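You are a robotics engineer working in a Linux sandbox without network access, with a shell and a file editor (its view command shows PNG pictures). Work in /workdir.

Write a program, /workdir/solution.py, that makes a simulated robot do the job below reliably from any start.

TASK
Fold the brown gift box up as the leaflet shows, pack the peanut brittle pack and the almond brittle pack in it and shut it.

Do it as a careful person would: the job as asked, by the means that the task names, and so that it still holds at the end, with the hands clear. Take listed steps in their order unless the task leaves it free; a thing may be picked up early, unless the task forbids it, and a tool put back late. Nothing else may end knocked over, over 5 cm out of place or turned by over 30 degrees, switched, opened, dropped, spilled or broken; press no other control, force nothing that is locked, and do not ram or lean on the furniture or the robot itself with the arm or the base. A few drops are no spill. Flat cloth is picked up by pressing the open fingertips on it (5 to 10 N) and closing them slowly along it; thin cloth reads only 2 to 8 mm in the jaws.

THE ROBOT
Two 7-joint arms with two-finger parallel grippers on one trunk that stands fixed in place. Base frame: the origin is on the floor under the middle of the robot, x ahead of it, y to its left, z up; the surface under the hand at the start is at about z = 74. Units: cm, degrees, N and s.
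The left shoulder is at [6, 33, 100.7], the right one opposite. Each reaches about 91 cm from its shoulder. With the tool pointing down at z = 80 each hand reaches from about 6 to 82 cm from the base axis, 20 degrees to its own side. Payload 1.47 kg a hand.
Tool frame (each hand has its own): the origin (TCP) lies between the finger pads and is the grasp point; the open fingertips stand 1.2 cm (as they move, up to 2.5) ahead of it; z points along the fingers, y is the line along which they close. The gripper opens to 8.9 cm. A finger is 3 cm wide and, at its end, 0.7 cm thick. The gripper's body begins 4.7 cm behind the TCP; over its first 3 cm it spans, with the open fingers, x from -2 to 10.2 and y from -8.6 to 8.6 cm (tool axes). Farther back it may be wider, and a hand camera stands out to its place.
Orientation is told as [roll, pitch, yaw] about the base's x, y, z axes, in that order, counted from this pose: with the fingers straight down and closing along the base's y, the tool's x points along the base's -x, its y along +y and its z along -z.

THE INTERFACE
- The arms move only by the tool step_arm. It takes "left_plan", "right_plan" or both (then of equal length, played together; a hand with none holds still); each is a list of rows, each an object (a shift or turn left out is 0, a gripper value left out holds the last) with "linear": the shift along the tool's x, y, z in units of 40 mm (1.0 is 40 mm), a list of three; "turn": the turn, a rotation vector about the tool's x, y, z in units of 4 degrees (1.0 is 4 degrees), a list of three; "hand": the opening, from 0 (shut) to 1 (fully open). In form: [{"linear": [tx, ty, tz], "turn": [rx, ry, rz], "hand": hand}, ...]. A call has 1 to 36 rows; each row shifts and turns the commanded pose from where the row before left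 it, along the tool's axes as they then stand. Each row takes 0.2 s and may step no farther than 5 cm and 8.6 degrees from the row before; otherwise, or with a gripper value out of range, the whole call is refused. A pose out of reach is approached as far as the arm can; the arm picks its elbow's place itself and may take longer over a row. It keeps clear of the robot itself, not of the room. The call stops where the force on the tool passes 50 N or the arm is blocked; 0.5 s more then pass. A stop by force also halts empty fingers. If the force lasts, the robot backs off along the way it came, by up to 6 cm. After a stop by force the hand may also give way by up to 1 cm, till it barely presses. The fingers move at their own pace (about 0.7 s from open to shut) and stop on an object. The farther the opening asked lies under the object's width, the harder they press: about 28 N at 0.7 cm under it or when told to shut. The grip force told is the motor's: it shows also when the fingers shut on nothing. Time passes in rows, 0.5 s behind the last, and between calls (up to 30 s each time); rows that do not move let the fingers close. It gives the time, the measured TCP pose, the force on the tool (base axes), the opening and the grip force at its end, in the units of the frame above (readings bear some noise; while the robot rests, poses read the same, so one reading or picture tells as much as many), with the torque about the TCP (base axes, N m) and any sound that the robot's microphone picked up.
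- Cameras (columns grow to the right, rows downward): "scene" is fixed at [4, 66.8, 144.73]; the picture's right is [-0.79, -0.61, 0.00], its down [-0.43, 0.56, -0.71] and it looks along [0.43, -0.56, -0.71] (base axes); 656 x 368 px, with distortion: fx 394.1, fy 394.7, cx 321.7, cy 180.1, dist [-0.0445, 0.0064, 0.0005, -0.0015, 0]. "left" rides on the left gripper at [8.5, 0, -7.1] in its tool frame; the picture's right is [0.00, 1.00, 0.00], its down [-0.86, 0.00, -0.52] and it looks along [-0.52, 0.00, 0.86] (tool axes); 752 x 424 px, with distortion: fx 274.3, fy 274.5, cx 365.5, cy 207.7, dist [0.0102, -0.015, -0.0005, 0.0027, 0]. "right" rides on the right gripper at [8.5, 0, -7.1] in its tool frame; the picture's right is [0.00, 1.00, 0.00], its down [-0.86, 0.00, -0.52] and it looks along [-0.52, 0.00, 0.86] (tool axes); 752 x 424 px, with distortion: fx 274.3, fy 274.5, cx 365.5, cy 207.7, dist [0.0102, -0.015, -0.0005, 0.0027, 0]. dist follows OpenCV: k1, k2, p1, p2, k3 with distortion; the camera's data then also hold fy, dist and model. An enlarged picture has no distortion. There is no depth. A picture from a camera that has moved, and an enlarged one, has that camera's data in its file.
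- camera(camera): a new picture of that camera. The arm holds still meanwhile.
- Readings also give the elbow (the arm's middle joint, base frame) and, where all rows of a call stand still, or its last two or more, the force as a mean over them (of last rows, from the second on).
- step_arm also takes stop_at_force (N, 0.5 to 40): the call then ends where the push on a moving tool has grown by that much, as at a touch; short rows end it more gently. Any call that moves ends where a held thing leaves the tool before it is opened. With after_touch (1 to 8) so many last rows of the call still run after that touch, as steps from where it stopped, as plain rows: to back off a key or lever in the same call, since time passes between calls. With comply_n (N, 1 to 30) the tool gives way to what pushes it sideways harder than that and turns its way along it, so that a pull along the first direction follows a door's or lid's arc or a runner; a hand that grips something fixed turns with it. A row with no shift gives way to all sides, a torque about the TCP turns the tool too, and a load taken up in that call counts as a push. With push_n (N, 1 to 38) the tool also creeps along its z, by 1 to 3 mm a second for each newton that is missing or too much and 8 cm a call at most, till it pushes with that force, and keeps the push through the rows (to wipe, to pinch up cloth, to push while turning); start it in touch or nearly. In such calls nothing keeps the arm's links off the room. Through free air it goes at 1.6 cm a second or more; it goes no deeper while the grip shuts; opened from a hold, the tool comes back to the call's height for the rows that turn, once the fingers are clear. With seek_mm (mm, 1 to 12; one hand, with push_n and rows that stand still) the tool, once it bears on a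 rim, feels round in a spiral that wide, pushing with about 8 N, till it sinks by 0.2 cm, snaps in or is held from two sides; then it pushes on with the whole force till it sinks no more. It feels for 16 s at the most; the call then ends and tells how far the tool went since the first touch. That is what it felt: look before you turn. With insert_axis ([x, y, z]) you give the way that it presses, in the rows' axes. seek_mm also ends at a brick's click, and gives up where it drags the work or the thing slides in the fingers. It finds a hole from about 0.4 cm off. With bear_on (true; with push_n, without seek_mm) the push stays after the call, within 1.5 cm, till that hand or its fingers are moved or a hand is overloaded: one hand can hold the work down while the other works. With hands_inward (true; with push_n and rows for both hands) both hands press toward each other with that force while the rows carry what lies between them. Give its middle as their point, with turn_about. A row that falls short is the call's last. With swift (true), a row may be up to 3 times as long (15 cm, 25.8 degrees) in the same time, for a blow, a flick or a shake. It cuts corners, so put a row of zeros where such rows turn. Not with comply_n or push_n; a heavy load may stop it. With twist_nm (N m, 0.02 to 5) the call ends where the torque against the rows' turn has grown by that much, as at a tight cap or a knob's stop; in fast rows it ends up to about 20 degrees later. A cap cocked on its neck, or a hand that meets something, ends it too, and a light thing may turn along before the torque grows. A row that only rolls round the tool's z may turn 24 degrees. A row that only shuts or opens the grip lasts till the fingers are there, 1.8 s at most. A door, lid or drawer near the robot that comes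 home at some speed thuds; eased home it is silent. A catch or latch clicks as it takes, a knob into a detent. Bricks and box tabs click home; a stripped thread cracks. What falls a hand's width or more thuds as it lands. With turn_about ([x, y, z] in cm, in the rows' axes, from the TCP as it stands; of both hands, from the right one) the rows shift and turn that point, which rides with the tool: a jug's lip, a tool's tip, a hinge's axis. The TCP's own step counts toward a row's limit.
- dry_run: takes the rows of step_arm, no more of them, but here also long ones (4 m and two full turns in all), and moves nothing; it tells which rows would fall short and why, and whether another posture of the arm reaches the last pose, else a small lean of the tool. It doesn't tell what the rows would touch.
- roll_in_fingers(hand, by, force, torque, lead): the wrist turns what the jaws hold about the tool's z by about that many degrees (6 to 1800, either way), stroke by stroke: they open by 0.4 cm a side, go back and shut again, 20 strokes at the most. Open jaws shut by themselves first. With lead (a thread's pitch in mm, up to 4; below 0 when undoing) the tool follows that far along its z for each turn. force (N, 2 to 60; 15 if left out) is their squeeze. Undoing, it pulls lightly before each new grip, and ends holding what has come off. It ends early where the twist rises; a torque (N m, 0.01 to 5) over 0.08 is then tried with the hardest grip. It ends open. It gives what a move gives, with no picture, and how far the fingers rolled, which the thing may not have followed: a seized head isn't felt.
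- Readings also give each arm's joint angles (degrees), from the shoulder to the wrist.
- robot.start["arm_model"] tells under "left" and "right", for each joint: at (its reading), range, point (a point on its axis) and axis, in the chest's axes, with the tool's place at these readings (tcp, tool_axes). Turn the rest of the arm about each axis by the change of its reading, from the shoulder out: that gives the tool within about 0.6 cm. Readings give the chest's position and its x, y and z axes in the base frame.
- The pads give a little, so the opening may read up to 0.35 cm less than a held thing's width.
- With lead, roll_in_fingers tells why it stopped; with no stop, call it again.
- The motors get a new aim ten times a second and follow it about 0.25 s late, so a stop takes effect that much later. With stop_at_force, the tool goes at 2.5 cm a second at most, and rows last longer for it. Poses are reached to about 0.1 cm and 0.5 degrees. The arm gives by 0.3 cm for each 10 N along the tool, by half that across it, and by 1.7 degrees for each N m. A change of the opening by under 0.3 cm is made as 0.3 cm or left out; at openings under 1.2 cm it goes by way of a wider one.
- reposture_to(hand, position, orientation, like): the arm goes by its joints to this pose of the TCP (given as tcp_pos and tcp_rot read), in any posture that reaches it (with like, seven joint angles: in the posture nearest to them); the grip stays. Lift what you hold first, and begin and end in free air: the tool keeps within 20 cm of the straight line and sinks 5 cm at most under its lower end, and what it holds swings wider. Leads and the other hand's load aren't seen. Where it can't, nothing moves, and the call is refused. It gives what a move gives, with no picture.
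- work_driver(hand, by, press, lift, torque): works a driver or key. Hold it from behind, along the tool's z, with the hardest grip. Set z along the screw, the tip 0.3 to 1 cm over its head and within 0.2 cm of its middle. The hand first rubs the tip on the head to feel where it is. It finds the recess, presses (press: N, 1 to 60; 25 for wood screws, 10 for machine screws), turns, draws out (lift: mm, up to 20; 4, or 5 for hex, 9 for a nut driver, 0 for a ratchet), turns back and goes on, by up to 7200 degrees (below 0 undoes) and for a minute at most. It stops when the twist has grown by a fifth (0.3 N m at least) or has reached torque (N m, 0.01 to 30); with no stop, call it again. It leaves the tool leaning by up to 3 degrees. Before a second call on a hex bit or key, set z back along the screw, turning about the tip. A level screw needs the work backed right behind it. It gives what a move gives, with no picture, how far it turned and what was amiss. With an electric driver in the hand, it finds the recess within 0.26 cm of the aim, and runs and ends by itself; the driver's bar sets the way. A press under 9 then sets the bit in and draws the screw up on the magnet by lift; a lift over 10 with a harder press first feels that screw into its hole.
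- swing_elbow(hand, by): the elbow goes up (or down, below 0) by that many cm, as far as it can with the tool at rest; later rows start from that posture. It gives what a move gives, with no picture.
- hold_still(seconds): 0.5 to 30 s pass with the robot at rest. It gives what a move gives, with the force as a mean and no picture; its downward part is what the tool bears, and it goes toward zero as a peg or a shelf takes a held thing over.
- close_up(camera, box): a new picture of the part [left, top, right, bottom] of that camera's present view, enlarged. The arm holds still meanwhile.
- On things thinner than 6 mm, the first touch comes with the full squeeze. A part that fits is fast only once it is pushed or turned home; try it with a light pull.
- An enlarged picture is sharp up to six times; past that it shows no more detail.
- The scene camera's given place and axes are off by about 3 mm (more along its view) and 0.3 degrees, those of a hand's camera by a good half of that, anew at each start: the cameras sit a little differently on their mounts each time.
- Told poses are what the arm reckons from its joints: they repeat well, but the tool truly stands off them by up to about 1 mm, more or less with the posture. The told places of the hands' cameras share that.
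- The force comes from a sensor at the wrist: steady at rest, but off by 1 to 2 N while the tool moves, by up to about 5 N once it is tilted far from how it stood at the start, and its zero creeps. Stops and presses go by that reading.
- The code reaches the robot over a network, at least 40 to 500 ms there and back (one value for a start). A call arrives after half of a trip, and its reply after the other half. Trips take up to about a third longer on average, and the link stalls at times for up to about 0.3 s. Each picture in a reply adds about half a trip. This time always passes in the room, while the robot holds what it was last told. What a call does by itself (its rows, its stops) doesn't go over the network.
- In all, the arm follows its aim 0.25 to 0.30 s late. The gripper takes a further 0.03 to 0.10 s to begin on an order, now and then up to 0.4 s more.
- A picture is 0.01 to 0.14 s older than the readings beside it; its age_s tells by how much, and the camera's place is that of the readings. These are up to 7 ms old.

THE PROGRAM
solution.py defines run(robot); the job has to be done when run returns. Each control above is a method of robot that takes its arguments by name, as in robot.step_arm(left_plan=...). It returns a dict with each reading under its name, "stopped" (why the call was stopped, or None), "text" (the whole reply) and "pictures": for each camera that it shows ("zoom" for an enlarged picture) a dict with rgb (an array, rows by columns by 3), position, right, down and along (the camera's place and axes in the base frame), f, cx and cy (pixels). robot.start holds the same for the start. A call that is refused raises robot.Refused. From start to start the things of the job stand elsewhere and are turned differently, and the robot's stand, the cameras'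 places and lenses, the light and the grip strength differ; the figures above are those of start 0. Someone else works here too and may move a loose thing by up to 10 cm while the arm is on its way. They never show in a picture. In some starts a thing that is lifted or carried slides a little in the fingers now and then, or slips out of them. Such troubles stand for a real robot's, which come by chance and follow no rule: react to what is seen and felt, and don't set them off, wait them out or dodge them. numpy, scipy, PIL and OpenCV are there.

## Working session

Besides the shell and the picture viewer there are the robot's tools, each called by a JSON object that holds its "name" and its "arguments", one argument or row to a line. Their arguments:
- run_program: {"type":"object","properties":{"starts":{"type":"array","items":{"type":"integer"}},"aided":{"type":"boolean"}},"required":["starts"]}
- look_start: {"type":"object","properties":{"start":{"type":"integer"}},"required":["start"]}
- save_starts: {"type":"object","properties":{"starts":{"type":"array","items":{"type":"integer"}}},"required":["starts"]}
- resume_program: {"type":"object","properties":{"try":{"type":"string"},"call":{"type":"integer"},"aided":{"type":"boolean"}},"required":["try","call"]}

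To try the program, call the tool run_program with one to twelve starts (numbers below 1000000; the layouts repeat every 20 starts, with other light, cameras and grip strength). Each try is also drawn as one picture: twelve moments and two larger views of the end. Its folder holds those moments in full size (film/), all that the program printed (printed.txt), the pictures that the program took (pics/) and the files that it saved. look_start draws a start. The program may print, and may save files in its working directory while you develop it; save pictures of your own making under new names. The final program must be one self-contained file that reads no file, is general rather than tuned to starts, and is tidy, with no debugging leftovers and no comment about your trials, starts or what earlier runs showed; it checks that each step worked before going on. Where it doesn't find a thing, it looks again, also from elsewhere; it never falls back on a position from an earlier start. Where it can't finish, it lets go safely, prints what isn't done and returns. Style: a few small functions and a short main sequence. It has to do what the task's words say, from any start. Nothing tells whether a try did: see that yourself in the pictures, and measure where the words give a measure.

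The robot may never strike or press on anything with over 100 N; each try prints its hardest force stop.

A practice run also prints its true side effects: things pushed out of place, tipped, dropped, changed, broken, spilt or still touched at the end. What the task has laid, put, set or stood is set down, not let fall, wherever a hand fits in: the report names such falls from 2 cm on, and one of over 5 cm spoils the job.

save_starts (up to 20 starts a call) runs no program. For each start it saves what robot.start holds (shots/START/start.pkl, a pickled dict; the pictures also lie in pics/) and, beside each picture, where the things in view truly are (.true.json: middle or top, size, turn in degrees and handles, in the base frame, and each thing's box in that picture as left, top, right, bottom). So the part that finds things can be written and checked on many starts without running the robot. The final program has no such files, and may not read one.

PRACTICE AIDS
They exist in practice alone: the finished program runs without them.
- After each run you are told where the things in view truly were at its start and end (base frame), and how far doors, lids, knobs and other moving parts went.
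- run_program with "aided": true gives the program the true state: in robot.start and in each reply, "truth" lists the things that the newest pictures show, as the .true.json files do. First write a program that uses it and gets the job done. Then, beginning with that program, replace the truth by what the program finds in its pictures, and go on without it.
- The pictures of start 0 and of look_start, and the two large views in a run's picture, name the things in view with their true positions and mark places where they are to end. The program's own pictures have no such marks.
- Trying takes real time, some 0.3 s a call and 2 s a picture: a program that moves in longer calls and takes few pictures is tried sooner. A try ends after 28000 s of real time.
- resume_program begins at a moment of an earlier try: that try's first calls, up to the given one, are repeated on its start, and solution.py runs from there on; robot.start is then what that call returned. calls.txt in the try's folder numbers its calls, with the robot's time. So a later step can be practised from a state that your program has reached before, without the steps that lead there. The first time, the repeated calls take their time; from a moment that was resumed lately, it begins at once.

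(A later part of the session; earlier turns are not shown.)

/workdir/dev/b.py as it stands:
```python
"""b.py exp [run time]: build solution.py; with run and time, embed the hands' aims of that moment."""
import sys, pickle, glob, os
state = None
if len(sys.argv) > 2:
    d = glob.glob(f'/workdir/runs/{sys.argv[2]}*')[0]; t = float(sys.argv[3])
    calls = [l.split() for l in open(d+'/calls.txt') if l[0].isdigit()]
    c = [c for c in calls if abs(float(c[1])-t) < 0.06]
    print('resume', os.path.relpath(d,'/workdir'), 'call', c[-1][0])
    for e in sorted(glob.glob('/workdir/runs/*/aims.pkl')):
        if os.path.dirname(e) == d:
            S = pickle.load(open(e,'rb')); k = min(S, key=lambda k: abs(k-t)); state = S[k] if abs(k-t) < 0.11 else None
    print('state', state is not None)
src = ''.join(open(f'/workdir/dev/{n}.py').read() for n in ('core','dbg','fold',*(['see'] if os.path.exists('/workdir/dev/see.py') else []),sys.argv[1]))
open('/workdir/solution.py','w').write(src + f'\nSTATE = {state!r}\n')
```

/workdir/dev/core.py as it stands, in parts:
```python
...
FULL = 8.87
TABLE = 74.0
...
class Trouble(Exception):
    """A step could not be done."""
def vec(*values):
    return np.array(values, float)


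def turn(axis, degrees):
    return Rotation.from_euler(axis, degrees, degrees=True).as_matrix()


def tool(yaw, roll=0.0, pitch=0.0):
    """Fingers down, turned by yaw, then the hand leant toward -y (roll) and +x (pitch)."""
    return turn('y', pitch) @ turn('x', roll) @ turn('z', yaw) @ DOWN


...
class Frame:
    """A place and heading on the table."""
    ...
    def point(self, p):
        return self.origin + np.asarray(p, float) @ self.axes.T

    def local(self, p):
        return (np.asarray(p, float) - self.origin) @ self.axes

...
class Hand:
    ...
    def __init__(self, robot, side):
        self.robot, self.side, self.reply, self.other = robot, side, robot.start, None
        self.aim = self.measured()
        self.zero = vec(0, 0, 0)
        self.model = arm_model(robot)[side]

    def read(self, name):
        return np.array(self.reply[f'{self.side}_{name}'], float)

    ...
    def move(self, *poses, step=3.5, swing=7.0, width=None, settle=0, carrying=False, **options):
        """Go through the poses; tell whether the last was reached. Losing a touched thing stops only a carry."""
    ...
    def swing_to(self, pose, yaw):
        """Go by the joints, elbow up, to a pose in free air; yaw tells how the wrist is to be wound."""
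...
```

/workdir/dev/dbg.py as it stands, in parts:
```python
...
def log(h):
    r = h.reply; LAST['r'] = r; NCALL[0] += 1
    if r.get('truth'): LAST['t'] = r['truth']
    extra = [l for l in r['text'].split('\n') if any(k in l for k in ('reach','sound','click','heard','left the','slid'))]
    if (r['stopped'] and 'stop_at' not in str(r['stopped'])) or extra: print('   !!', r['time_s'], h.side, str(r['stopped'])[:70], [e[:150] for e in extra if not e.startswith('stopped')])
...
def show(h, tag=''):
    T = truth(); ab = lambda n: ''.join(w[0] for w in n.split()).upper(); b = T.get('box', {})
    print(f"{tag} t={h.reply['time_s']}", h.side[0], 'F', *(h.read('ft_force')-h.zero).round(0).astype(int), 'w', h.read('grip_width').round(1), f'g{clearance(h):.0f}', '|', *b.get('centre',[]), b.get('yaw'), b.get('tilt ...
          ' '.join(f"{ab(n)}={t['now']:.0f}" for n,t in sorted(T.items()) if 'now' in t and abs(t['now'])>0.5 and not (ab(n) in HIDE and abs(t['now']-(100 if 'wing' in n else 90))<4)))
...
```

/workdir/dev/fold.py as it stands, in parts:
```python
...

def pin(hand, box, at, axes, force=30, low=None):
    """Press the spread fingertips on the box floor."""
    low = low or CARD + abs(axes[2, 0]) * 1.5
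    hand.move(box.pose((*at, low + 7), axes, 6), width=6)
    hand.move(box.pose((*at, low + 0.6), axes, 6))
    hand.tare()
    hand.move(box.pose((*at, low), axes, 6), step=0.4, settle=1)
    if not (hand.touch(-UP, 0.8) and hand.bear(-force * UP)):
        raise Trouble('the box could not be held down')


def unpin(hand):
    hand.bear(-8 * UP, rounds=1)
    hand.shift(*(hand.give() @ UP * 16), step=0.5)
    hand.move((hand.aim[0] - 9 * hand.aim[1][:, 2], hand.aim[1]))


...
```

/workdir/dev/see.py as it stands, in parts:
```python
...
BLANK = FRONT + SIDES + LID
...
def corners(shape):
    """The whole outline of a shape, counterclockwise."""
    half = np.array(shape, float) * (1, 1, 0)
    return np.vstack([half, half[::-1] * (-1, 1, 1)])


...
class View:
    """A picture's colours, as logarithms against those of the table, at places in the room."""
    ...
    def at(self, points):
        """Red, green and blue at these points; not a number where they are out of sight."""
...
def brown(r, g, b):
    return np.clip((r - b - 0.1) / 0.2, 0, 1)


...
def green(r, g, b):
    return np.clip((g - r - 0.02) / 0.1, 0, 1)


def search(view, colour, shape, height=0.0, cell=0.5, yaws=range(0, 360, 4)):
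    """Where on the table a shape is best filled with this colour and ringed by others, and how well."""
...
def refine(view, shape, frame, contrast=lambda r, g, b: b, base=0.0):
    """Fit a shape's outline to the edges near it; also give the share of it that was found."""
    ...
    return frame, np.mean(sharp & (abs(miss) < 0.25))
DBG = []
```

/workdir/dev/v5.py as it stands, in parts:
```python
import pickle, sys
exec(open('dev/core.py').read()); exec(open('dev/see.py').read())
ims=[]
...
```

View /workdir/dev/a.jpg

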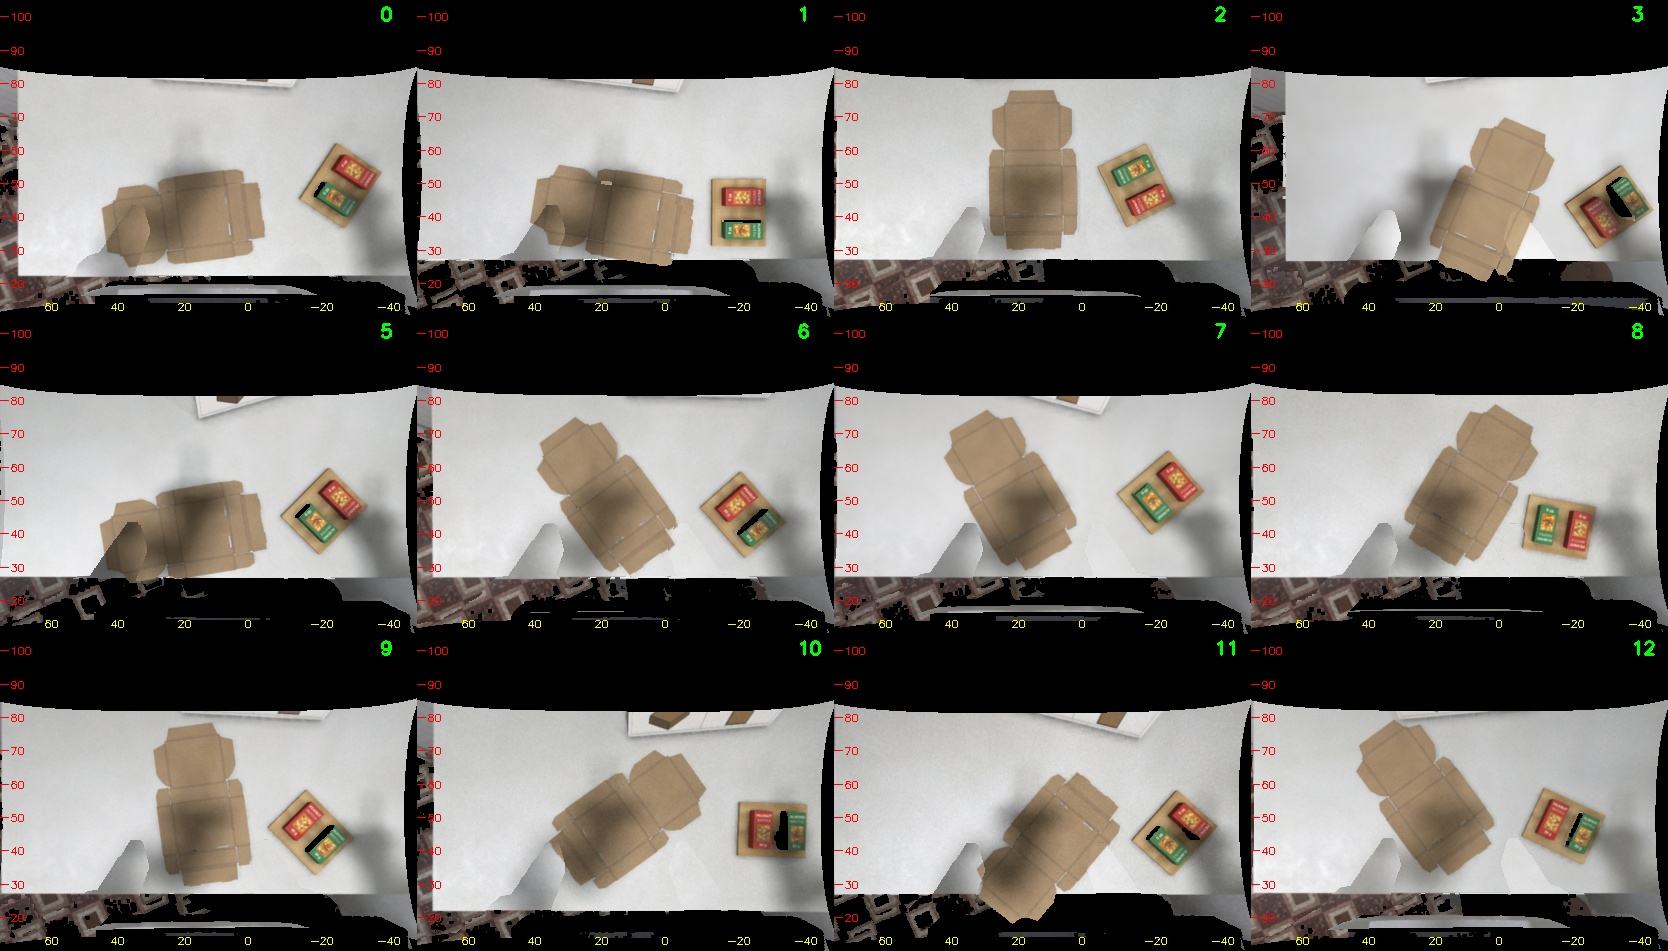

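```bash
cd /workdir; python3 - <<'E'
s=open('dev/see.py').read()
s=s.replace("DBG = []\n","""DBG = []


def look(hand, x, y, height, yaw=180):
    \"\"\"A view straight down on (x, y); the camera then stands out to +x from the hand at yaw 180, to -x at 0.\"\"\"
    axes = turn('z', yaw) @ tool(0, 0, 31)
    hand.swing_to((vec(x, y, TABLE + height) - axes @ vec(8.5, 0, -7.1), axes), yaw if hand.side == 'left' else yaw - 360)
    return glance(hand)


def glance(hand):
    hand.reply = hand.robot.camera(camera=hand.side)
    log(hand)
    return View(hand.reply['pictures'][hand.side], hand.aim[1] @ hand.camera_error)


def find_blank(hand, x, y):
    for dx, dy, height, yaw in [(0, 0, 42, 180), (-6, 10, 44, 180), (-2, -10, 42, 0)]:
        view = look(hand, x + dx, y + dy, height, yaw)
        box, score = search(view, brown, BLANK, cell=1)
        box, found = refine(view, BLANK, box)
        if score > 0.5 and found > 0.4:
            return box, view
    raise Trouble('the flat box was not found')


def board_edge(view, box):
    \"\"\"How far to the left the coloured things on the blank's right reach.\"\"\"
    x, y = np.mgrid[30:72:0.5, -40:box.origin[1]:0.5]
    points = np.stack([x, y, x * 0 + TABLE], axis=-1)
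    u, v, _ = np.moveaxis(box.local(points), -1, 0)
    light = view.at(points)
    taken = (brown(*light) + green(*light) > 0.6) & ((abs(u) > 14) | (abs(v - 6.4) > 24.7))
    return y[cv2.morphologyEx(np.uint8(taken), cv2.MORPH_OPEN, np.ones((4, 4))) > 0].max(initial=-40)


def drag(hand, box, goal, edge):
    \"\"\"Slide the flat blank under the fingertips. It turns only while it slides, so it is led in small circles.\"\"\"
    def in_room(yaw, phase):
        reach = corners(BLANK) @ turn('z', yaw).T
        x = min(max(goal.origin[0], 20 - reach[:, 0].min()), 69.5 - reach[:, 0].max())
        return Frame(x + 1.5 * np.cos(phase), max(goal.origin[1], edge + 4.5 - reach[:, 1].min()) + 1.5 * np.sin(phase), yaw)
    by = (goal.yaw - box.yaw + 180) % 360 - 180
    path = [in_room(box.yaw + by * t, i * np.pi / 4) for i, t in enumerate(np.linspace(0, 1, int(abs(by) / RATE) + 1))]
    pin(hand, box, (0, 0), tool(180 - by / 2 - box.yaw), 7, width=FULL); show(hand,'pressed')
    tcp, axes = box.local(hand.aim[0]), box.axes.T @ hand.aim[1]
    hand.move(*[(frame.point(tcp), frame.axes @ axes) for frame in path + [goal]], step=1.5, settle=2); show(hand,'dragged')
    unpin(hand)
RATE = 1.3


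def lay_out(hand):
    \"\"\"Bring the flat blank to where both hands reach it, with its lid to the left.\"\"\"
    box, view = find_blank(hand, 50, 15)
    for _ in range(5):
        edge = board_edge(view, box)
        y = max(19, edge + 22.5)
        goal = Frame(48 - (y - 19) / 2, y, 1)
        print('seen', box.origin[:2], round(box.yaw,1), 'edge', edge)
        if np.linalg.norm(box.origin - goal.origin) < 1.2 and abs((box.yaw - goal.yaw + 180) % 360 - 180) < 3:
            return box
        drag(hand, box, goal, edge)
        box, view = find_blank(hand, 48, 22)
    raise Trouble('the flat box could not be slid into place')
""")
open('dev/see.py','w').write(s)
s=open('dev/core.py').read()
s=s.replace("        self.zero = vec(0, 0, 0)\n","        self.zero, self.camera_error = vec(0, 0, 0), vec(0, 0, 0)\n")
open('dev/core.py','w').write(s)
s=open('dev/fold.py').read()
s=s.replace('''def pin(hand, box, at, axes, force=30, low=None):''','''def pin(hand, box, at, axes, force=30, low=None, width=6):''')
s=s.replace("low + 7), axes, 6), width=6)","low + 7), axes, width), width=width)").replace("low + 0.6), axes, 6))","low + 0.6), axes, width))").replace("(*at, low), axes, 6), step","(*at, low), axes, width), step")
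open('dev/fold.py','w').write(s)
E
cat > dev/e3.py <<'E'
def test(robot, L, R):
    look(R, 46, -28, 36)
    box = lay_out(L); show(L, 'laid')
E
python3 dev/b.py e3
```

```text
(no output)
```

{"name": "run_program", "arguments": {
  "starts": [10,11,8,15],
  "aided": true
}}

```text
start 10: the program crashed; ended at 157 s after 81 calls; force stops 0; side effects: none; picture: runs/063_start10/film.png
truly, at the start (base frame, cm): brown gift box middle [46.4, 16.8, 74.1], turned -144.0 degrees; peanut brittle pack middle [46.9, -26.1, 75.7], turned -92.0 degrees; brown gift box inside top [46.5, 16.7, 74.3], turned -144.0 degrees; almond brittle pack middle [46.6, -35.5, 75.7], turned -92.0 degrees; brown gift box front wall middle [40.6, 24.8, 74.1], turned to -0.0 degrees (shut 90.0, open 0.0); brown gift box wall top middle [39.1, 26.9, 74.1], turned to -0.0 degrees (shut 90.0, open 0.0); brittle board middle [46.7, -30.8, 74.4], turned -92.0 degrees; brown gift box inner wall middle [37.6, 29.0, 74.1], turned to 0.0 degrees (shut 90.0, open 0.0); brown gift box right front ear middle [31.6, 18.6, 74.1], turned to -0.0 degrees (shut 90.0, open 0.0); brown gift box right side middle [37.6, 10.4, 74.1], turned to 0.0 degrees (shut 90.0, open 0.0); brown gift box right lid wing middle [49.9, -4.9, 74.1], turned to 0.0 degrees (shut 90.0, open 0.0); brown gift box left front ear middle [49.3, 31.4, 74.1], turned to -0.0 degrees (shut 90.0, open 0.0); brown gift box left side middle [55.3, 23.2, 74.1], turned to 0.0 degrees (shut 90.0, open 0.0); brown gift box back wall middle [52.2, 8.8, 74.1], turned to -0.0 degrees (shut 90.0, open 0.0); brown gift box right back ear middle [43.4, 2.4, 74.1], turned to 0.0 degrees (shut 90.0, open 0.0); brown gift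 box left back ear middle [61.0, 15.2, 74.1], turned to 0.0 degrees (shut 90.0, open 0.0)
truly, at the end (base frame, cm): brown gift box middle [48.3, 18.7, 74.2], turned -2.0 degrees; peanut brittle pack middle [46.9, -26.1, 75.7], turned -92.0 degrees; brown gift box inside top [48.3, 18.8, 74.3], turned -2.0 degrees; almond brittle pack middle [46.6, -35.5, 75.7], turned -92.0 degrees; brittle board middle [46.7, -30.8, 74.4], turned -92.0 degrees; brown gift box left side middle [37.4, 19.1, 74.2], turned to 0.1 degrees (shut 90.0, open 0.0); brown gift box back wall middle [48.7, 28.6, 74.1], turned to -0.0 degrees (shut 90.0, open 0.0); brown gift box left back ear middle [37.8, 29.0, 74.2], turned to 0.1 degrees (shut 90.0, open 0.0); brown gift box front wall middle [47.8, 8.7, 74.2], turned to 0.0 degrees (shut 90.0, open 0.0); brown gift box left front ear middle [36.9, 8.9, 74.2], turned to 0.0 degrees (shut 90.0, open 0.0); brown gift box right side middle [59.2, 18.2, 74.2], turned to 0.1 degrees (shut 90.0, open 0.0); brown gift box wall top middle [47.7, 6.1, 74.2], turned to -0.0 degrees (shut 90.0, open 0.0); brown gift box right back ear middle [59.6, 28.1, 74.2], turned to 0.1 degrees (shut 90.0, open 0.0); brown gift box lid middle [49.1, 38.0, 74.2], turned to 0.0 degrees (shut 90.0, open 0.0); brown gift box left lid wing middle [39.2, 38.7, 74.2], turned to 0.0 degrees (shut 90.0, open 0.0); brown gift box inner wall middle [47.6, 3.6, 74.2], turned to -0.0 degrees (shut 90.0, open 0.0)
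truly, parts that move: brown gift box front wall turns from 90 (shut) to 0 (open) degrees: -0 at the start, -0 to -0 on the way, 0 at the end; brown gift box wall top turns from 90 (shut) to 0 (open) degrees: -0 at the start, -0 to -0 on the way, -0 at the end; brown gift box inner wall turns from 90 (shut) to 0 (open) degrees: 0 at the start, 0 to 0 on the way, -0 at the end; brown gift box right front ear turns from 90 (shut) to 0 (open) degrees: -0 at the start, -0 to -0 on the way, 0 at the end; brown gift box right side turns from 90 (shut) to 0 (open) degrees: 0 at the start, 0 to 0.1 on the way, 0.1 at the end; brown gift box right lid wing turns from 90 (shut) to 0 (open) degrees: 0 at the start, 0 to 0 on the way, 0 at the end; brown gift box left front ear turns from 90 (shut) to 0 (open) degrees: -0 at the start, -0 to -0 on the way, 0 at the end; brown gift box left side turns from 90 (shut) to 0 (open) degrees: 0 at the start, 0 to 0.1 on the way, 0.1 at the end
seen [46.27 16.92] 215.6 edge -20.5
pressed t=24.4 l F 0 0 8 w 8.9 g28 | 46.4 16.8 74.1 -144.0  
dragged t=50.8 l F 1 -2 7 w 9.0 g28 | 50.4 18.0 74.1 -72.0  
seen [50.22 18.01] 288.2 edge -20.0
pressed t=68.8 l F 0 -1 7 w 8.9 g30 | 50.4 18.0 74.1 -72.0  
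dragged t=83.6 l F 2 -1 7 w 9.0 g29 | 50.4 18.4 74.1 -28.0  
seen [50.26 18.37] 331.7 edge -20.0
pressed t=101.2 l F -1 0 8 w 8.9 g30 | 50.4 18.4 74.1 -28.0  
dragged t=107.2 l F 0 -2 6 w 8.9 g30 | 49.2 18.1 74.1 -12.0  
seen [49.05 18.06] 347.5 edge -20.0
pressed t=125.0 l F 0 -1 7 w 8.9 g30 | 49.1 18.1 74.1 -12.0  
dragged t=128.6 l F 1 2 8 w 8.9 g31 | 48.5 18.7 74.1 -6.0  
seen [48.44 18.69] 354.1 edge -20.0
pressed t=146.7 l F 0 0 7 w 8.9 g31 | 48.5 18.7 74.1 -6.0  
dragged t=149.3 l F -4 -1 10 w 8.9 g31 | 48.2 18.6 74.1 -2.0  
Traceback (most recent call last):
  File "solution.py", line 239, in run
    try: test(robot, L, R)
         ~~~~^^^^^^^^^^^^^
  File "solution.py", line 628, in test
    box = lay_out(L); show(L, 'laid')
  File "solution.py", line 625, in lay_out
    raise Trouble('the flat box could not be slid into place')
<run_path>.Trouble: the flat box could not be slid into place

start 11: the program crashed; ended at 138 s after 76 calls; force stops 0; side effects: none; picture: runs/063_start11/film.png
truly, at the start (base frame, cm): brown gift box middle [45.4, 7.2, 74.1], turned 50.0 degrees; peanut brittle pack middle [49.0, -29.5, 75.7], turned 138.0 degrees; brown gift box inside top [45.3, 7.3, 74.3], turned 50.0 degrees; almond brittle pack middle [42.0, -23.3, 75.7], turned 138.0 degrees; brown gift box back wall middle [37.8, 13.6, 74.1], turned to -0.0 degrees (shut 90.0, open 0.0); brown gift box right side middle [52.5, 15.5, 74.1], turned to -0.0 degrees (shut 90.0, open 0.0); brown gift box right back ear middle [44.9, 21.9, 74.1], turned to 0.0 degrees (shut 90.0, open 0.0); brown gift box front wall middle [53.0, 0.8, 74.1], turned to -0.0 degrees (shut 90.0, open 0.0); brown gift box lid middle [30.7, 19.7, 74.1], turned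 to -0.0 degrees (shut 90.0, open 0.0); brown gift box left side middle [38.3, -1.1, 74.1], turned to 0.0 degrees (shut 90.0, open 0.0); brown gift box left back ear middle [30.8, 5.3, 74.1], turned to 0.0 degrees (shut 90.0, open 0.0); brittle board middle [45.5, -26.4, 74.4], turned 138.0 degrees; brown gift box right lid wing middle [36.8, 27.4, 74.1], turned to 0.0 degrees (shut 90.0, open 0.0); brown gift box right front ear middle [60.2, 8.9, 74.1], turned to -0.0 degrees (shut 90.0, open 0.0); brown gift box wall top middle [54.9, -0.9, 74.1], turned to -0.0 degrees (shut 90.0, open 0.0); brown gift box inner wall middle [56.9, -2.5, 74.1], turned to 0.0 degrees (shut 90.0, open 0.0)
truly, at the end (base frame, cm): brown gift box middle [48.2, 19.1, 74.2], turned 3.0 degrees; peanut brittle pack middle [49.0, -29.5, 75.7], turned 138.0 degrees; brown gift box inside top [48.2, 19.3, 74.3], turned 3.0 degrees; almond brittle pack middle [42.0, -23.3, 75.7], turned 138.0 degrees; brittle board middle [45.5, -26.4, 74.4], turned 138.0 degrees; brown gift box back wall middle [47.6, 29.0, 74.2], turned to -0.0 degrees (shut 90.0, open 0.0); brown gift box left side middle [37.3, 18.5, 74.2], turned to 0.1 degrees (shut 90.0, open 0.0); brown gift box left back ear middle [36.7, 28.3, 74.2], turned to 0.1 degrees (shut 90.0, open 0.0); brown gift box front wall middle [48.8, 9.2, 74.2], turned to 0.0 degrees (shut 90.0, open 0.0); brown gift box right side middle [59.1, 19.7, 74.2], turned to 0.1 degrees (shut 90.0, open 0.0); brown gift box left front ear middle [37.9, 8.3, 74.2], turned to 0.0 degrees (shut 90.0, open 0.0); brown gift box right back ear middle [58.5, 29.6, 74.2], turned to 0.1 degrees (shut 90.0, open 0.0); brown gift box wall top middle [48.9, 6.6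, 74.2], turned to -0.0 degrees (shut 90.0, open 0.0); brown gift box lid middle [47.0, 38.4, 74.2], turned to 0.0 degrees (shut 90.0, open 0.0); brown gift box left lid wing middle [37.1, 38.1, 74.2], turned to 0.0 degrees (shut 90.0, open 0.0); brown gift box inner wall middle [49.1, 4.1, 74.2], turned to -0.0 degrees (shut 90.0, open 0.0)
truly, parts that move: brown gift box back wall turns from 90 (shut) to 0 (open) degrees: -0 at the start, -0 to -0 on the way, -0 at the end; brown gift box right side turns from 90 (shut) to 0 (open) degrees: -0 at the start, -0 to 0.1 on the way, 0.1 at the end; brown gift box right back ear turns from 90 (shut) to 0 (open) degrees: 0 at the start, 0 to 0.1 on the way, 0.1 at the end; brown gift box front wall turns from 90 (shut) to 0 (open) degrees: -0 at the start, -0 to -0 on the way, 0 at the end; brown gift box lid turns from 90 (shut) to 0 (open) degrees: -0 at the start, -0 to -0 on the way, 0 at the end; brown gift box left side turns from 90 (shut) to 0 (open) degrees: 0 at the start, 0 to 0.1 on the way, 0.1 at the end; brown gift box left back ear turns from 90 (shut) to 0 (open) degrees: 0 at the start, 0 to 0.1 on the way, 0.1 at the end; brown gift box right lid wing turns from 90 (shut) to 0 (open) degrees: 0 at the start, 0 to 0 on the way, 0 at the end
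seen [45.41  7.15] 49.8 edge -14.5
pressed t=23.9 l F 1 0 7 w 8.9 g23 | 45.4 7.1 74.1 50.0  
dragged t=35.6 l F -4 -2 11 w 9.0 g32 | 46.9 15.1 74.1 28.0  
seen [46.87 15.09] 27.7 edge -14.5
pressed t=55.2 l F -1 0 6 w 8.9 g28 | 46.9 15.1 74.1 28.0  
dragged t=61.6 l F -4 2 9 w 9.0 g32 | 48.4 17.4 74.1 17.0  
seen [48.3 17.4] 16.9 edge -14.5
pressed t=80.1 l F 1 -1 7 w 8.9 g30 | 48.4 17.4 74.1 17.0  
dragged t=84.4 l F -4 0 8 w 9.0 g31 | 48.4 18.5 74.1 10.0  
seen [48.39 18.37] 9.8 edge -14.5
pressed t=105.9 l F 1 0 6 w 8.9 g30 | 48.5 18.4 74.1 10.0  
dragged t=108.9 l F 0 -3 7 w 8.9 g31 | 48.4 18.6 74.1 6.0  
seen [48.33 18.52] 5.5 edge -14.5
pressed t=127.1 l F 0 0 7 w 8.9 g31 | 48.4 18.6 74.1 6.0  
dragged t=129.5 l F -2 3 9 w 9.0 g31 | 48.2 19.1 74.1 3.0  
Traceback (most recent call last):
  File "solution.py", line 239, in run
    try: test(robot, L, R)
         ~~~~^^^^^^^^^^^^^
  File "solution.py", line 628, in test
    box = lay_out(L); show(L, 'laid')
  File "solution.py", line 625, in lay_out
    raise Trouble('the flat box could not be slid into place')
<run_path>.Trouble: the flat box could not be slid into place

start 8: the program crashed; ended at 155 s after 79 calls; force stops 0; side effects: none; picture: runs/063_start8/film.png
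truly, at the start (base frame, cm): brown gift box middle [49.3, 11.6, 74.1], turned -121.0 degrees; peanut brittle pack middle [41.2, -21.4, 75.7], turned 79.0 degrees; brown gift box inside top [49.4, 11.5, 74.3], turned -121.0 degrees; almond brittle pack middle [42.9, -12.1, 75.7], turned 79.0 degrees; brittle board middle [42.0, -16.8, 74.4], turned 79.0 degrees; brown gift box front wall middle [40.8, 16.8, 74.1], turned to -0.0 degrees (shut 90.0, open 0.0); brown gift box wall top middle [38.6, 18.1, 74.1], turned to -0.0 degrees (shut 90.0, open 0.0); brown gift box inner wall middle [36.4, 19.4, 74.1], turned to 0.0 degrees (shut 90.0, open 0.0); brown gift box left front ear middle [46.2, 26.2, 74.1], turned to -0.0 degrees (shut 90.0, open 0.0); brown gift box right back ear middle [52.1, -2.8, 74.1], turned to 0.0 degrees (shut 90.0, open 0.0); brown gift box left side middle [54.9, 21.0, 74.1], turned to 0.0 degrees (shut 90.0, open 0.0); brown gift box right front ear middle [34.9, 7.6, 74.1], turned to -0.0 degrees (shut 90.0, open 0.0); brown gift box right side middle [43.6, 2.3, 74.1], turned to 0.0 degrees (shut 90.0, open 0.0); brown gift box right lid wing middle [60.9, -7.0, 74.1], turned to 0.0 degrees (shut 90.0, open 0.0); brown gift box back wall middle [57.8, 6.5, 74.1], turned to -0.0 degrees (shut 90.0, open 0.0); brown gift box left back ear middle [63.4, 15.8, 74.1], turned to 0.0 degrees (shut 90.0, open 0.0)
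truly, at the end (base frame, cm): brown gift box middle [48.2, 18.3, 74.2], turned -3.0 degrees; peanut brittle pack middle [41.2, -21.4, 75.7], turned 79.0 degrees; brown gift box inside top [48.2, 18.5, 74.3], turned -3.0 degrees; almond brittle pack middle [42.9, -12.1, 75.7], turned 79.0 degrees; brittle board middle [42.0, -16.8, 74.4], turned 79.0 degrees; brown gift box back wall middle [48.8, 28.2, 74.1], turned to -0.0 degrees (shut 90.0, open 0.0); brown gift box left side middle [37.3, 18.9, 74.2], turned to 0.1 degrees (shut 90.0, open 0.0); brown gift box left back ear middle [37.9, 28.8, 74.2], turned to 0.1 degrees (shut 90.0, open 0.0); brown gift box front wall middle [47.6, 8.4, 74.2], turned to 0.0 degrees (shut 90.0, open 0.0); brown gift box left front ear middle [36.7, 8.8, 74.2], turned to 0.2 degrees (shut 90.0, open 0.0); brown gift box right side middle [59.1, 17.7, 74.2], turned to 0.1 degrees (shut 90.0, open 0.0); brown gift box right back ear middle [59.6, 27.5, 74.2], turned to 0.1 degrees (shut 90.0, open 0.0); brown gift box wall top middle [47.5, 5.8, 74.2], turned to 0.0 degrees (shut 90.0, open 0.0); brown gift box lid middle [49.3, 37.6, 74.2], turned to 0.0 degrees (shut 90.0, open 0.0); brown gift box left lid wing middle [39.4, 38.5, 74.2], turned to 0.0 degrees (shut 90.0, open 0.0); brown gift box inner wall middle [47.3, 3.3, 74.2], turned to 0.0 degrees (shut 90.0, open 0.0)
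truly, parts that move: brown gift box front wall turns from 90 (shut) to 0 (open) degrees: -0 at the start, -0 to -0 on the way, 0 at the end; brown gift box wall top turns from 90 (shut) to 0 (open) degrees: -0 at the start, -0 to -0 on the way, 0 at the end; brown gift box inner wall turns from 90 (shut) to 0 (open) degrees: 0 at the start, 0 to 0 on the way, 0 at the end; brown gift box left front ear turns from 90 (shut) to 0 (open) degrees: -0 at the start, -0 to 0.2 on the way, 0.2 at the end; brown gift box right back ear turns from 90 (shut) to 0 (open) degrees: 0 at the start, 0 to 0.1 on the way, 0.1 at the end; brown gift box left side turns from 90 (shut) to 0 (open) degrees: 0 at the start, 0 to 0.1 on the way, 0.1 at the end; brown gift box right front ear turns from 90 (shut) to 0 (open) degrees: -0 at the start, -0 to -0 on the way, 0 at the end; brown gift box right side turns from 90 (shut) to 0 (open) degrees: 0 at the start, 0 to 0.1 on the way, 0.1 at the end
seen [49.34 12.  ] 238.9 edge -6.0
pressed t=24.1 l F 0 0 7 w 8.9 g25 | 49.3 11.6 74.1 -121.0  
   !! 42.1 left stopped in row 4 (left hand): the held thing left the tool; the comman []
dragged t=49.2 l F -3 -2 9 w 9.0 g29 | 54.4 19.6 74.1 -50.0  
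   !! 52.0 left stopped in row 2 (left hand): the held thing left the tool; the comman []
seen [54.42 19.89] 309.9 edge -5.0
pressed t=68.4 l F -1 0 7 w 8.9 g32 | 54.4 19.6 74.1 -50.0  
dragged t=80.2 l F 2 -2 6 w 8.9 g30 | 51.7 18.6 74.1 -21.0  
seen [51.77 18.86] 338.9 edge -5.0
pressed t=97.7 l F 0 -1 7 w 8.9 g31 | 51.7 18.6 74.1 -21.0  
dragged t=103.0 l F 2 2 8 w 8.9 g31 | 49.5 18.4 74.1 -11.0  
seen [49.66 18.69] 348.6 edge -5.5
pressed t=120.6 l F 0 0 7 w 8.9 g31 | 49.5 18.4 74.1 -11.0  
dragged t=124.1 l F 2 1 7 w 8.9 g31 | 48.5 18.3 74.1 -6.0  
seen [48.62 18.61] 354.0 edge -5.0
pressed t=144.6 l F -1 0 8 w 8.9 g31 | 48.5 18.3 74.1 -6.0  
dragged t=147.3 l F -3 -1 8 w 9.0 g31 | 48.2 18.3 74.1 -3.0  
Traceback (most recent call last):
  File "solution.py", line 239, in run
    try: test(robot, L, R)
         ~~~~^^^^^^^^^^^^^
  File "solution.py", line 628, in test
    box = lay_out(L); show(L, 'laid')
  File "solution.py", line 625, in lay_out
    raise Trouble('the flat box could not be slid into place')
<run_path>.Trouble: the flat box could not be slid into place

start 15: the program crashed; ended at 132 s after 82 calls; force stops 0; side effects: none; picture: runs/063_start15/film.png
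truly, at the start (base frame, cm): brown gift box middle [45.5, 18.9, 74.1], turned -56.0 degrees; peanut brittle pack middle [56.2, -12.2, 75.7], turned -156.0 degrees; brown gift box inside top [45.6, 19.0, 74.3], turned -56.0 degrees; almond brittle pack middle [47.6, -16.0, 75.7], turned -156.0 degrees; brown gift box left side middle [39.4, 27.9, 74.1], turned to 0.0 degrees (shut 90.0, open 0.0); brown gift box front wall middle [37.3, 13.3, 74.1], turned to -0.0 degrees (shut 90.0, open 0.0); brittle board middle [51.9, -14.1, 74.4], turned -156.0 degrees; brown gift box left front ear middle [31.0, 22.2, 74.1], turned to -0.0 degrees (shut 90.0, open 0.0); brown gift box wall top middle [35.2, 11.9, 74.1], turned to -0.0 degrees (shut 90.0, open 0.0); brown gift box back wall middle [53.7, 24.5, 74.1], turned to -0.0 degrees (shut 90.0, open 0.0); brown gift box left back ear middle [47.5, 33.5, 74.1], turned to 0.0 degrees (shut 90.0, open 0.0); brown gift box inner wall middle [33.0, 10.4, 74.1], turned to 0.0 degrees (shut 90.0, open 0.0); brown gift box right front ear middle [43.2, 4.2, 74.1], turned to -0.0 degrees (shut 90.0, open 0.0); brown gift box right side middle [51.6, 9.9, 74.1], turned to 0.0 degrees (shut 90.0, open 0.0); brown gift box right back ear middle [59.8, 15.4, 74.1], turned to 0.0 degrees (shut 90.0, open 0.0); brown gift box lid middle [61.5, 29.8, 74.1], turned to 0.0 degrees (shut 90.0, open 0.0)
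truly, at the end (base frame, cm): brown gift box middle [48.1, 19.4, 74.2], turned -2.0 degrees; peanut brittle pack middle [56.2, -12.2, 75.7], turned -156.0 degrees; brown gift box inside top [48.1, 19.6, 74.3], turned -2.0 degrees; almond brittle pack middle [47.6, -16.0, 75.7], turned -156.0 degrees; brittle board middle [51.9, -14.1, 74.4], turned -156.0 degrees; brown gift box left side middle [37.2, 19.8, 74.2], turned to 0.1 degrees (shut 90.0, open 0.0); brown gift box back wall middle [48.5, 29.3, 74.2], turned to 0.0 degrees (shut 90.0, open 0.0); brown gift box left back ear middle [37.6, 29.7, 74.2], turned to 0.1 degrees (shut 90.0, open 0.0); brown gift box front wall middle [47.7, 9.5, 74.2], turned to 0.0 degrees (shut 90.0, open 0.0); brown gift box left front ear middle [36.8, 9.7, 74.2], turned to 0.0 degrees (shut 90.0, open 0.0); brown gift box right side middle [59.0, 19.0, 74.2], turned to 0.1 degrees (shut 90.0, open 0.0); brown gift box wall top middle [47.6, 6.9, 74.2], turned to -0.0 degrees (shut 90.0, open 0.0); brown gift box right back ear middle [59.4, 28.8, 74.2], turned to 0.1 degrees (shut 90.0, open 0.0); brown gift box lid middle [48.9, 38.7, 74.1], turned to -0.0 degrees (shut 90.0, open 0.0); brown gift box inner wall middle [47.5, 4.4, 74.2], turned to -0.0 degrees (shut 90.0, open 0.0); brown gift box left lid wing middle [39.0, 39.4, 74.2], turned to 0.0 degrees (shut 90.0, open 0.0)
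truly, parts that move: brown gift box left side turns from 90 (shut) to 0 (open) degrees: 0 at the start, 0 to 0.1 on the way, 0.1 at the end; brown gift box front wall turns from 90 (shut) to 0 (open) degrees: -0 at the start, -0 to -0 on the way, 0 at the end; brown gift box left front ear turns from 90 (shut) to 0 (open) degrees: -0 at the start, -0 to -0 on the way, 0 at the end; brown gift box wall top turns from 90 (shut) to 0 (open) degrees: -0 at the start, -0 to -0 on the way, -0 at the end; brown gift box back wall turns from 90 (shut) to 0 (open) degrees: -0 at the start, -0 to -0 on the way, 0 at the end; brown gift box left back ear turns from 90 (shut) to 0 (open) degrees: 0 at the start, 0 to 0.1 on the way, 0.1 at the end; brown gift box inner wall turns from 90 (shut) to 0 (open) degrees: 0 at the start, 0 to 0 on the way, -0 at the end; brown gift box right front ear turns from 90 (shut) to 0 (open) degrees: -0 at the start, -0 to 0.1 on the way, 0.1 at the end
seen [45.33 18.8 ] 304.1 edge -3.0
pressed t=24.3 l F -2 0 9 w 8.9 g31 | 45.5 18.9 74.1 -56.0  
dragged t=35.5 l F -2 3 9 w 8.9 g30 | 48.9 17.9 74.1 -28.0  
seen [48.74 17.76] 332.2 edge -3.0
pressed t=54.1 l F 1 1 7 w 8.9 g30 | 48.9 17.9 74.1 -28.0  
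dragged t=60.3 l F 0 -2 7 w 8.9 g31 | 49.2 18.5 74.1 -14.0  
seen [49.07 18.35] 345.4 edge -3.0
pressed t=77.9 l F 0 -1 6 w 8.9 g30 | 49.2 18.5 74.1 -14.0  
dragged t=81.9 l F -2 2 8 w 9.0 g31 | 48.7 19.0 74.1 -8.0  
seen [48.54 18.91] 351.9 edge -3.0
pressed t=100.7 l F 0 1 7 w 8.9 g31 | 48.7 19.0 74.1 -8.0  
dragged t=103.7 l F 2 -1 6 w 9.0 g31 | 48.3 19.0 74.1 -4.0  
seen [48.12 18.92] 356.0 edge -3.0
pressed t=123.0 l F 0 1 7 w 8.9 g31 | 48.3 19.1 74.1 -4.0  
dragged t=125.1 l F -3 2 8 w 8.9 g31 | 48.1 19.4 74.1 -2.0  
Traceback (most recent call last):
  File "solution.py", line 239, in run
    try: test(robot, L, R)
         ~~~~^^^^^^^^^^^^^
  File "solution.py", line 628, in test
    box = lay_out(L); show(L, 'laid')
  File "solution.py", line 625, in lay_out
    raise Trouble('the flat box could not be slid into place')
<run_path>.Trouble: the flat box could not be slid into place
```

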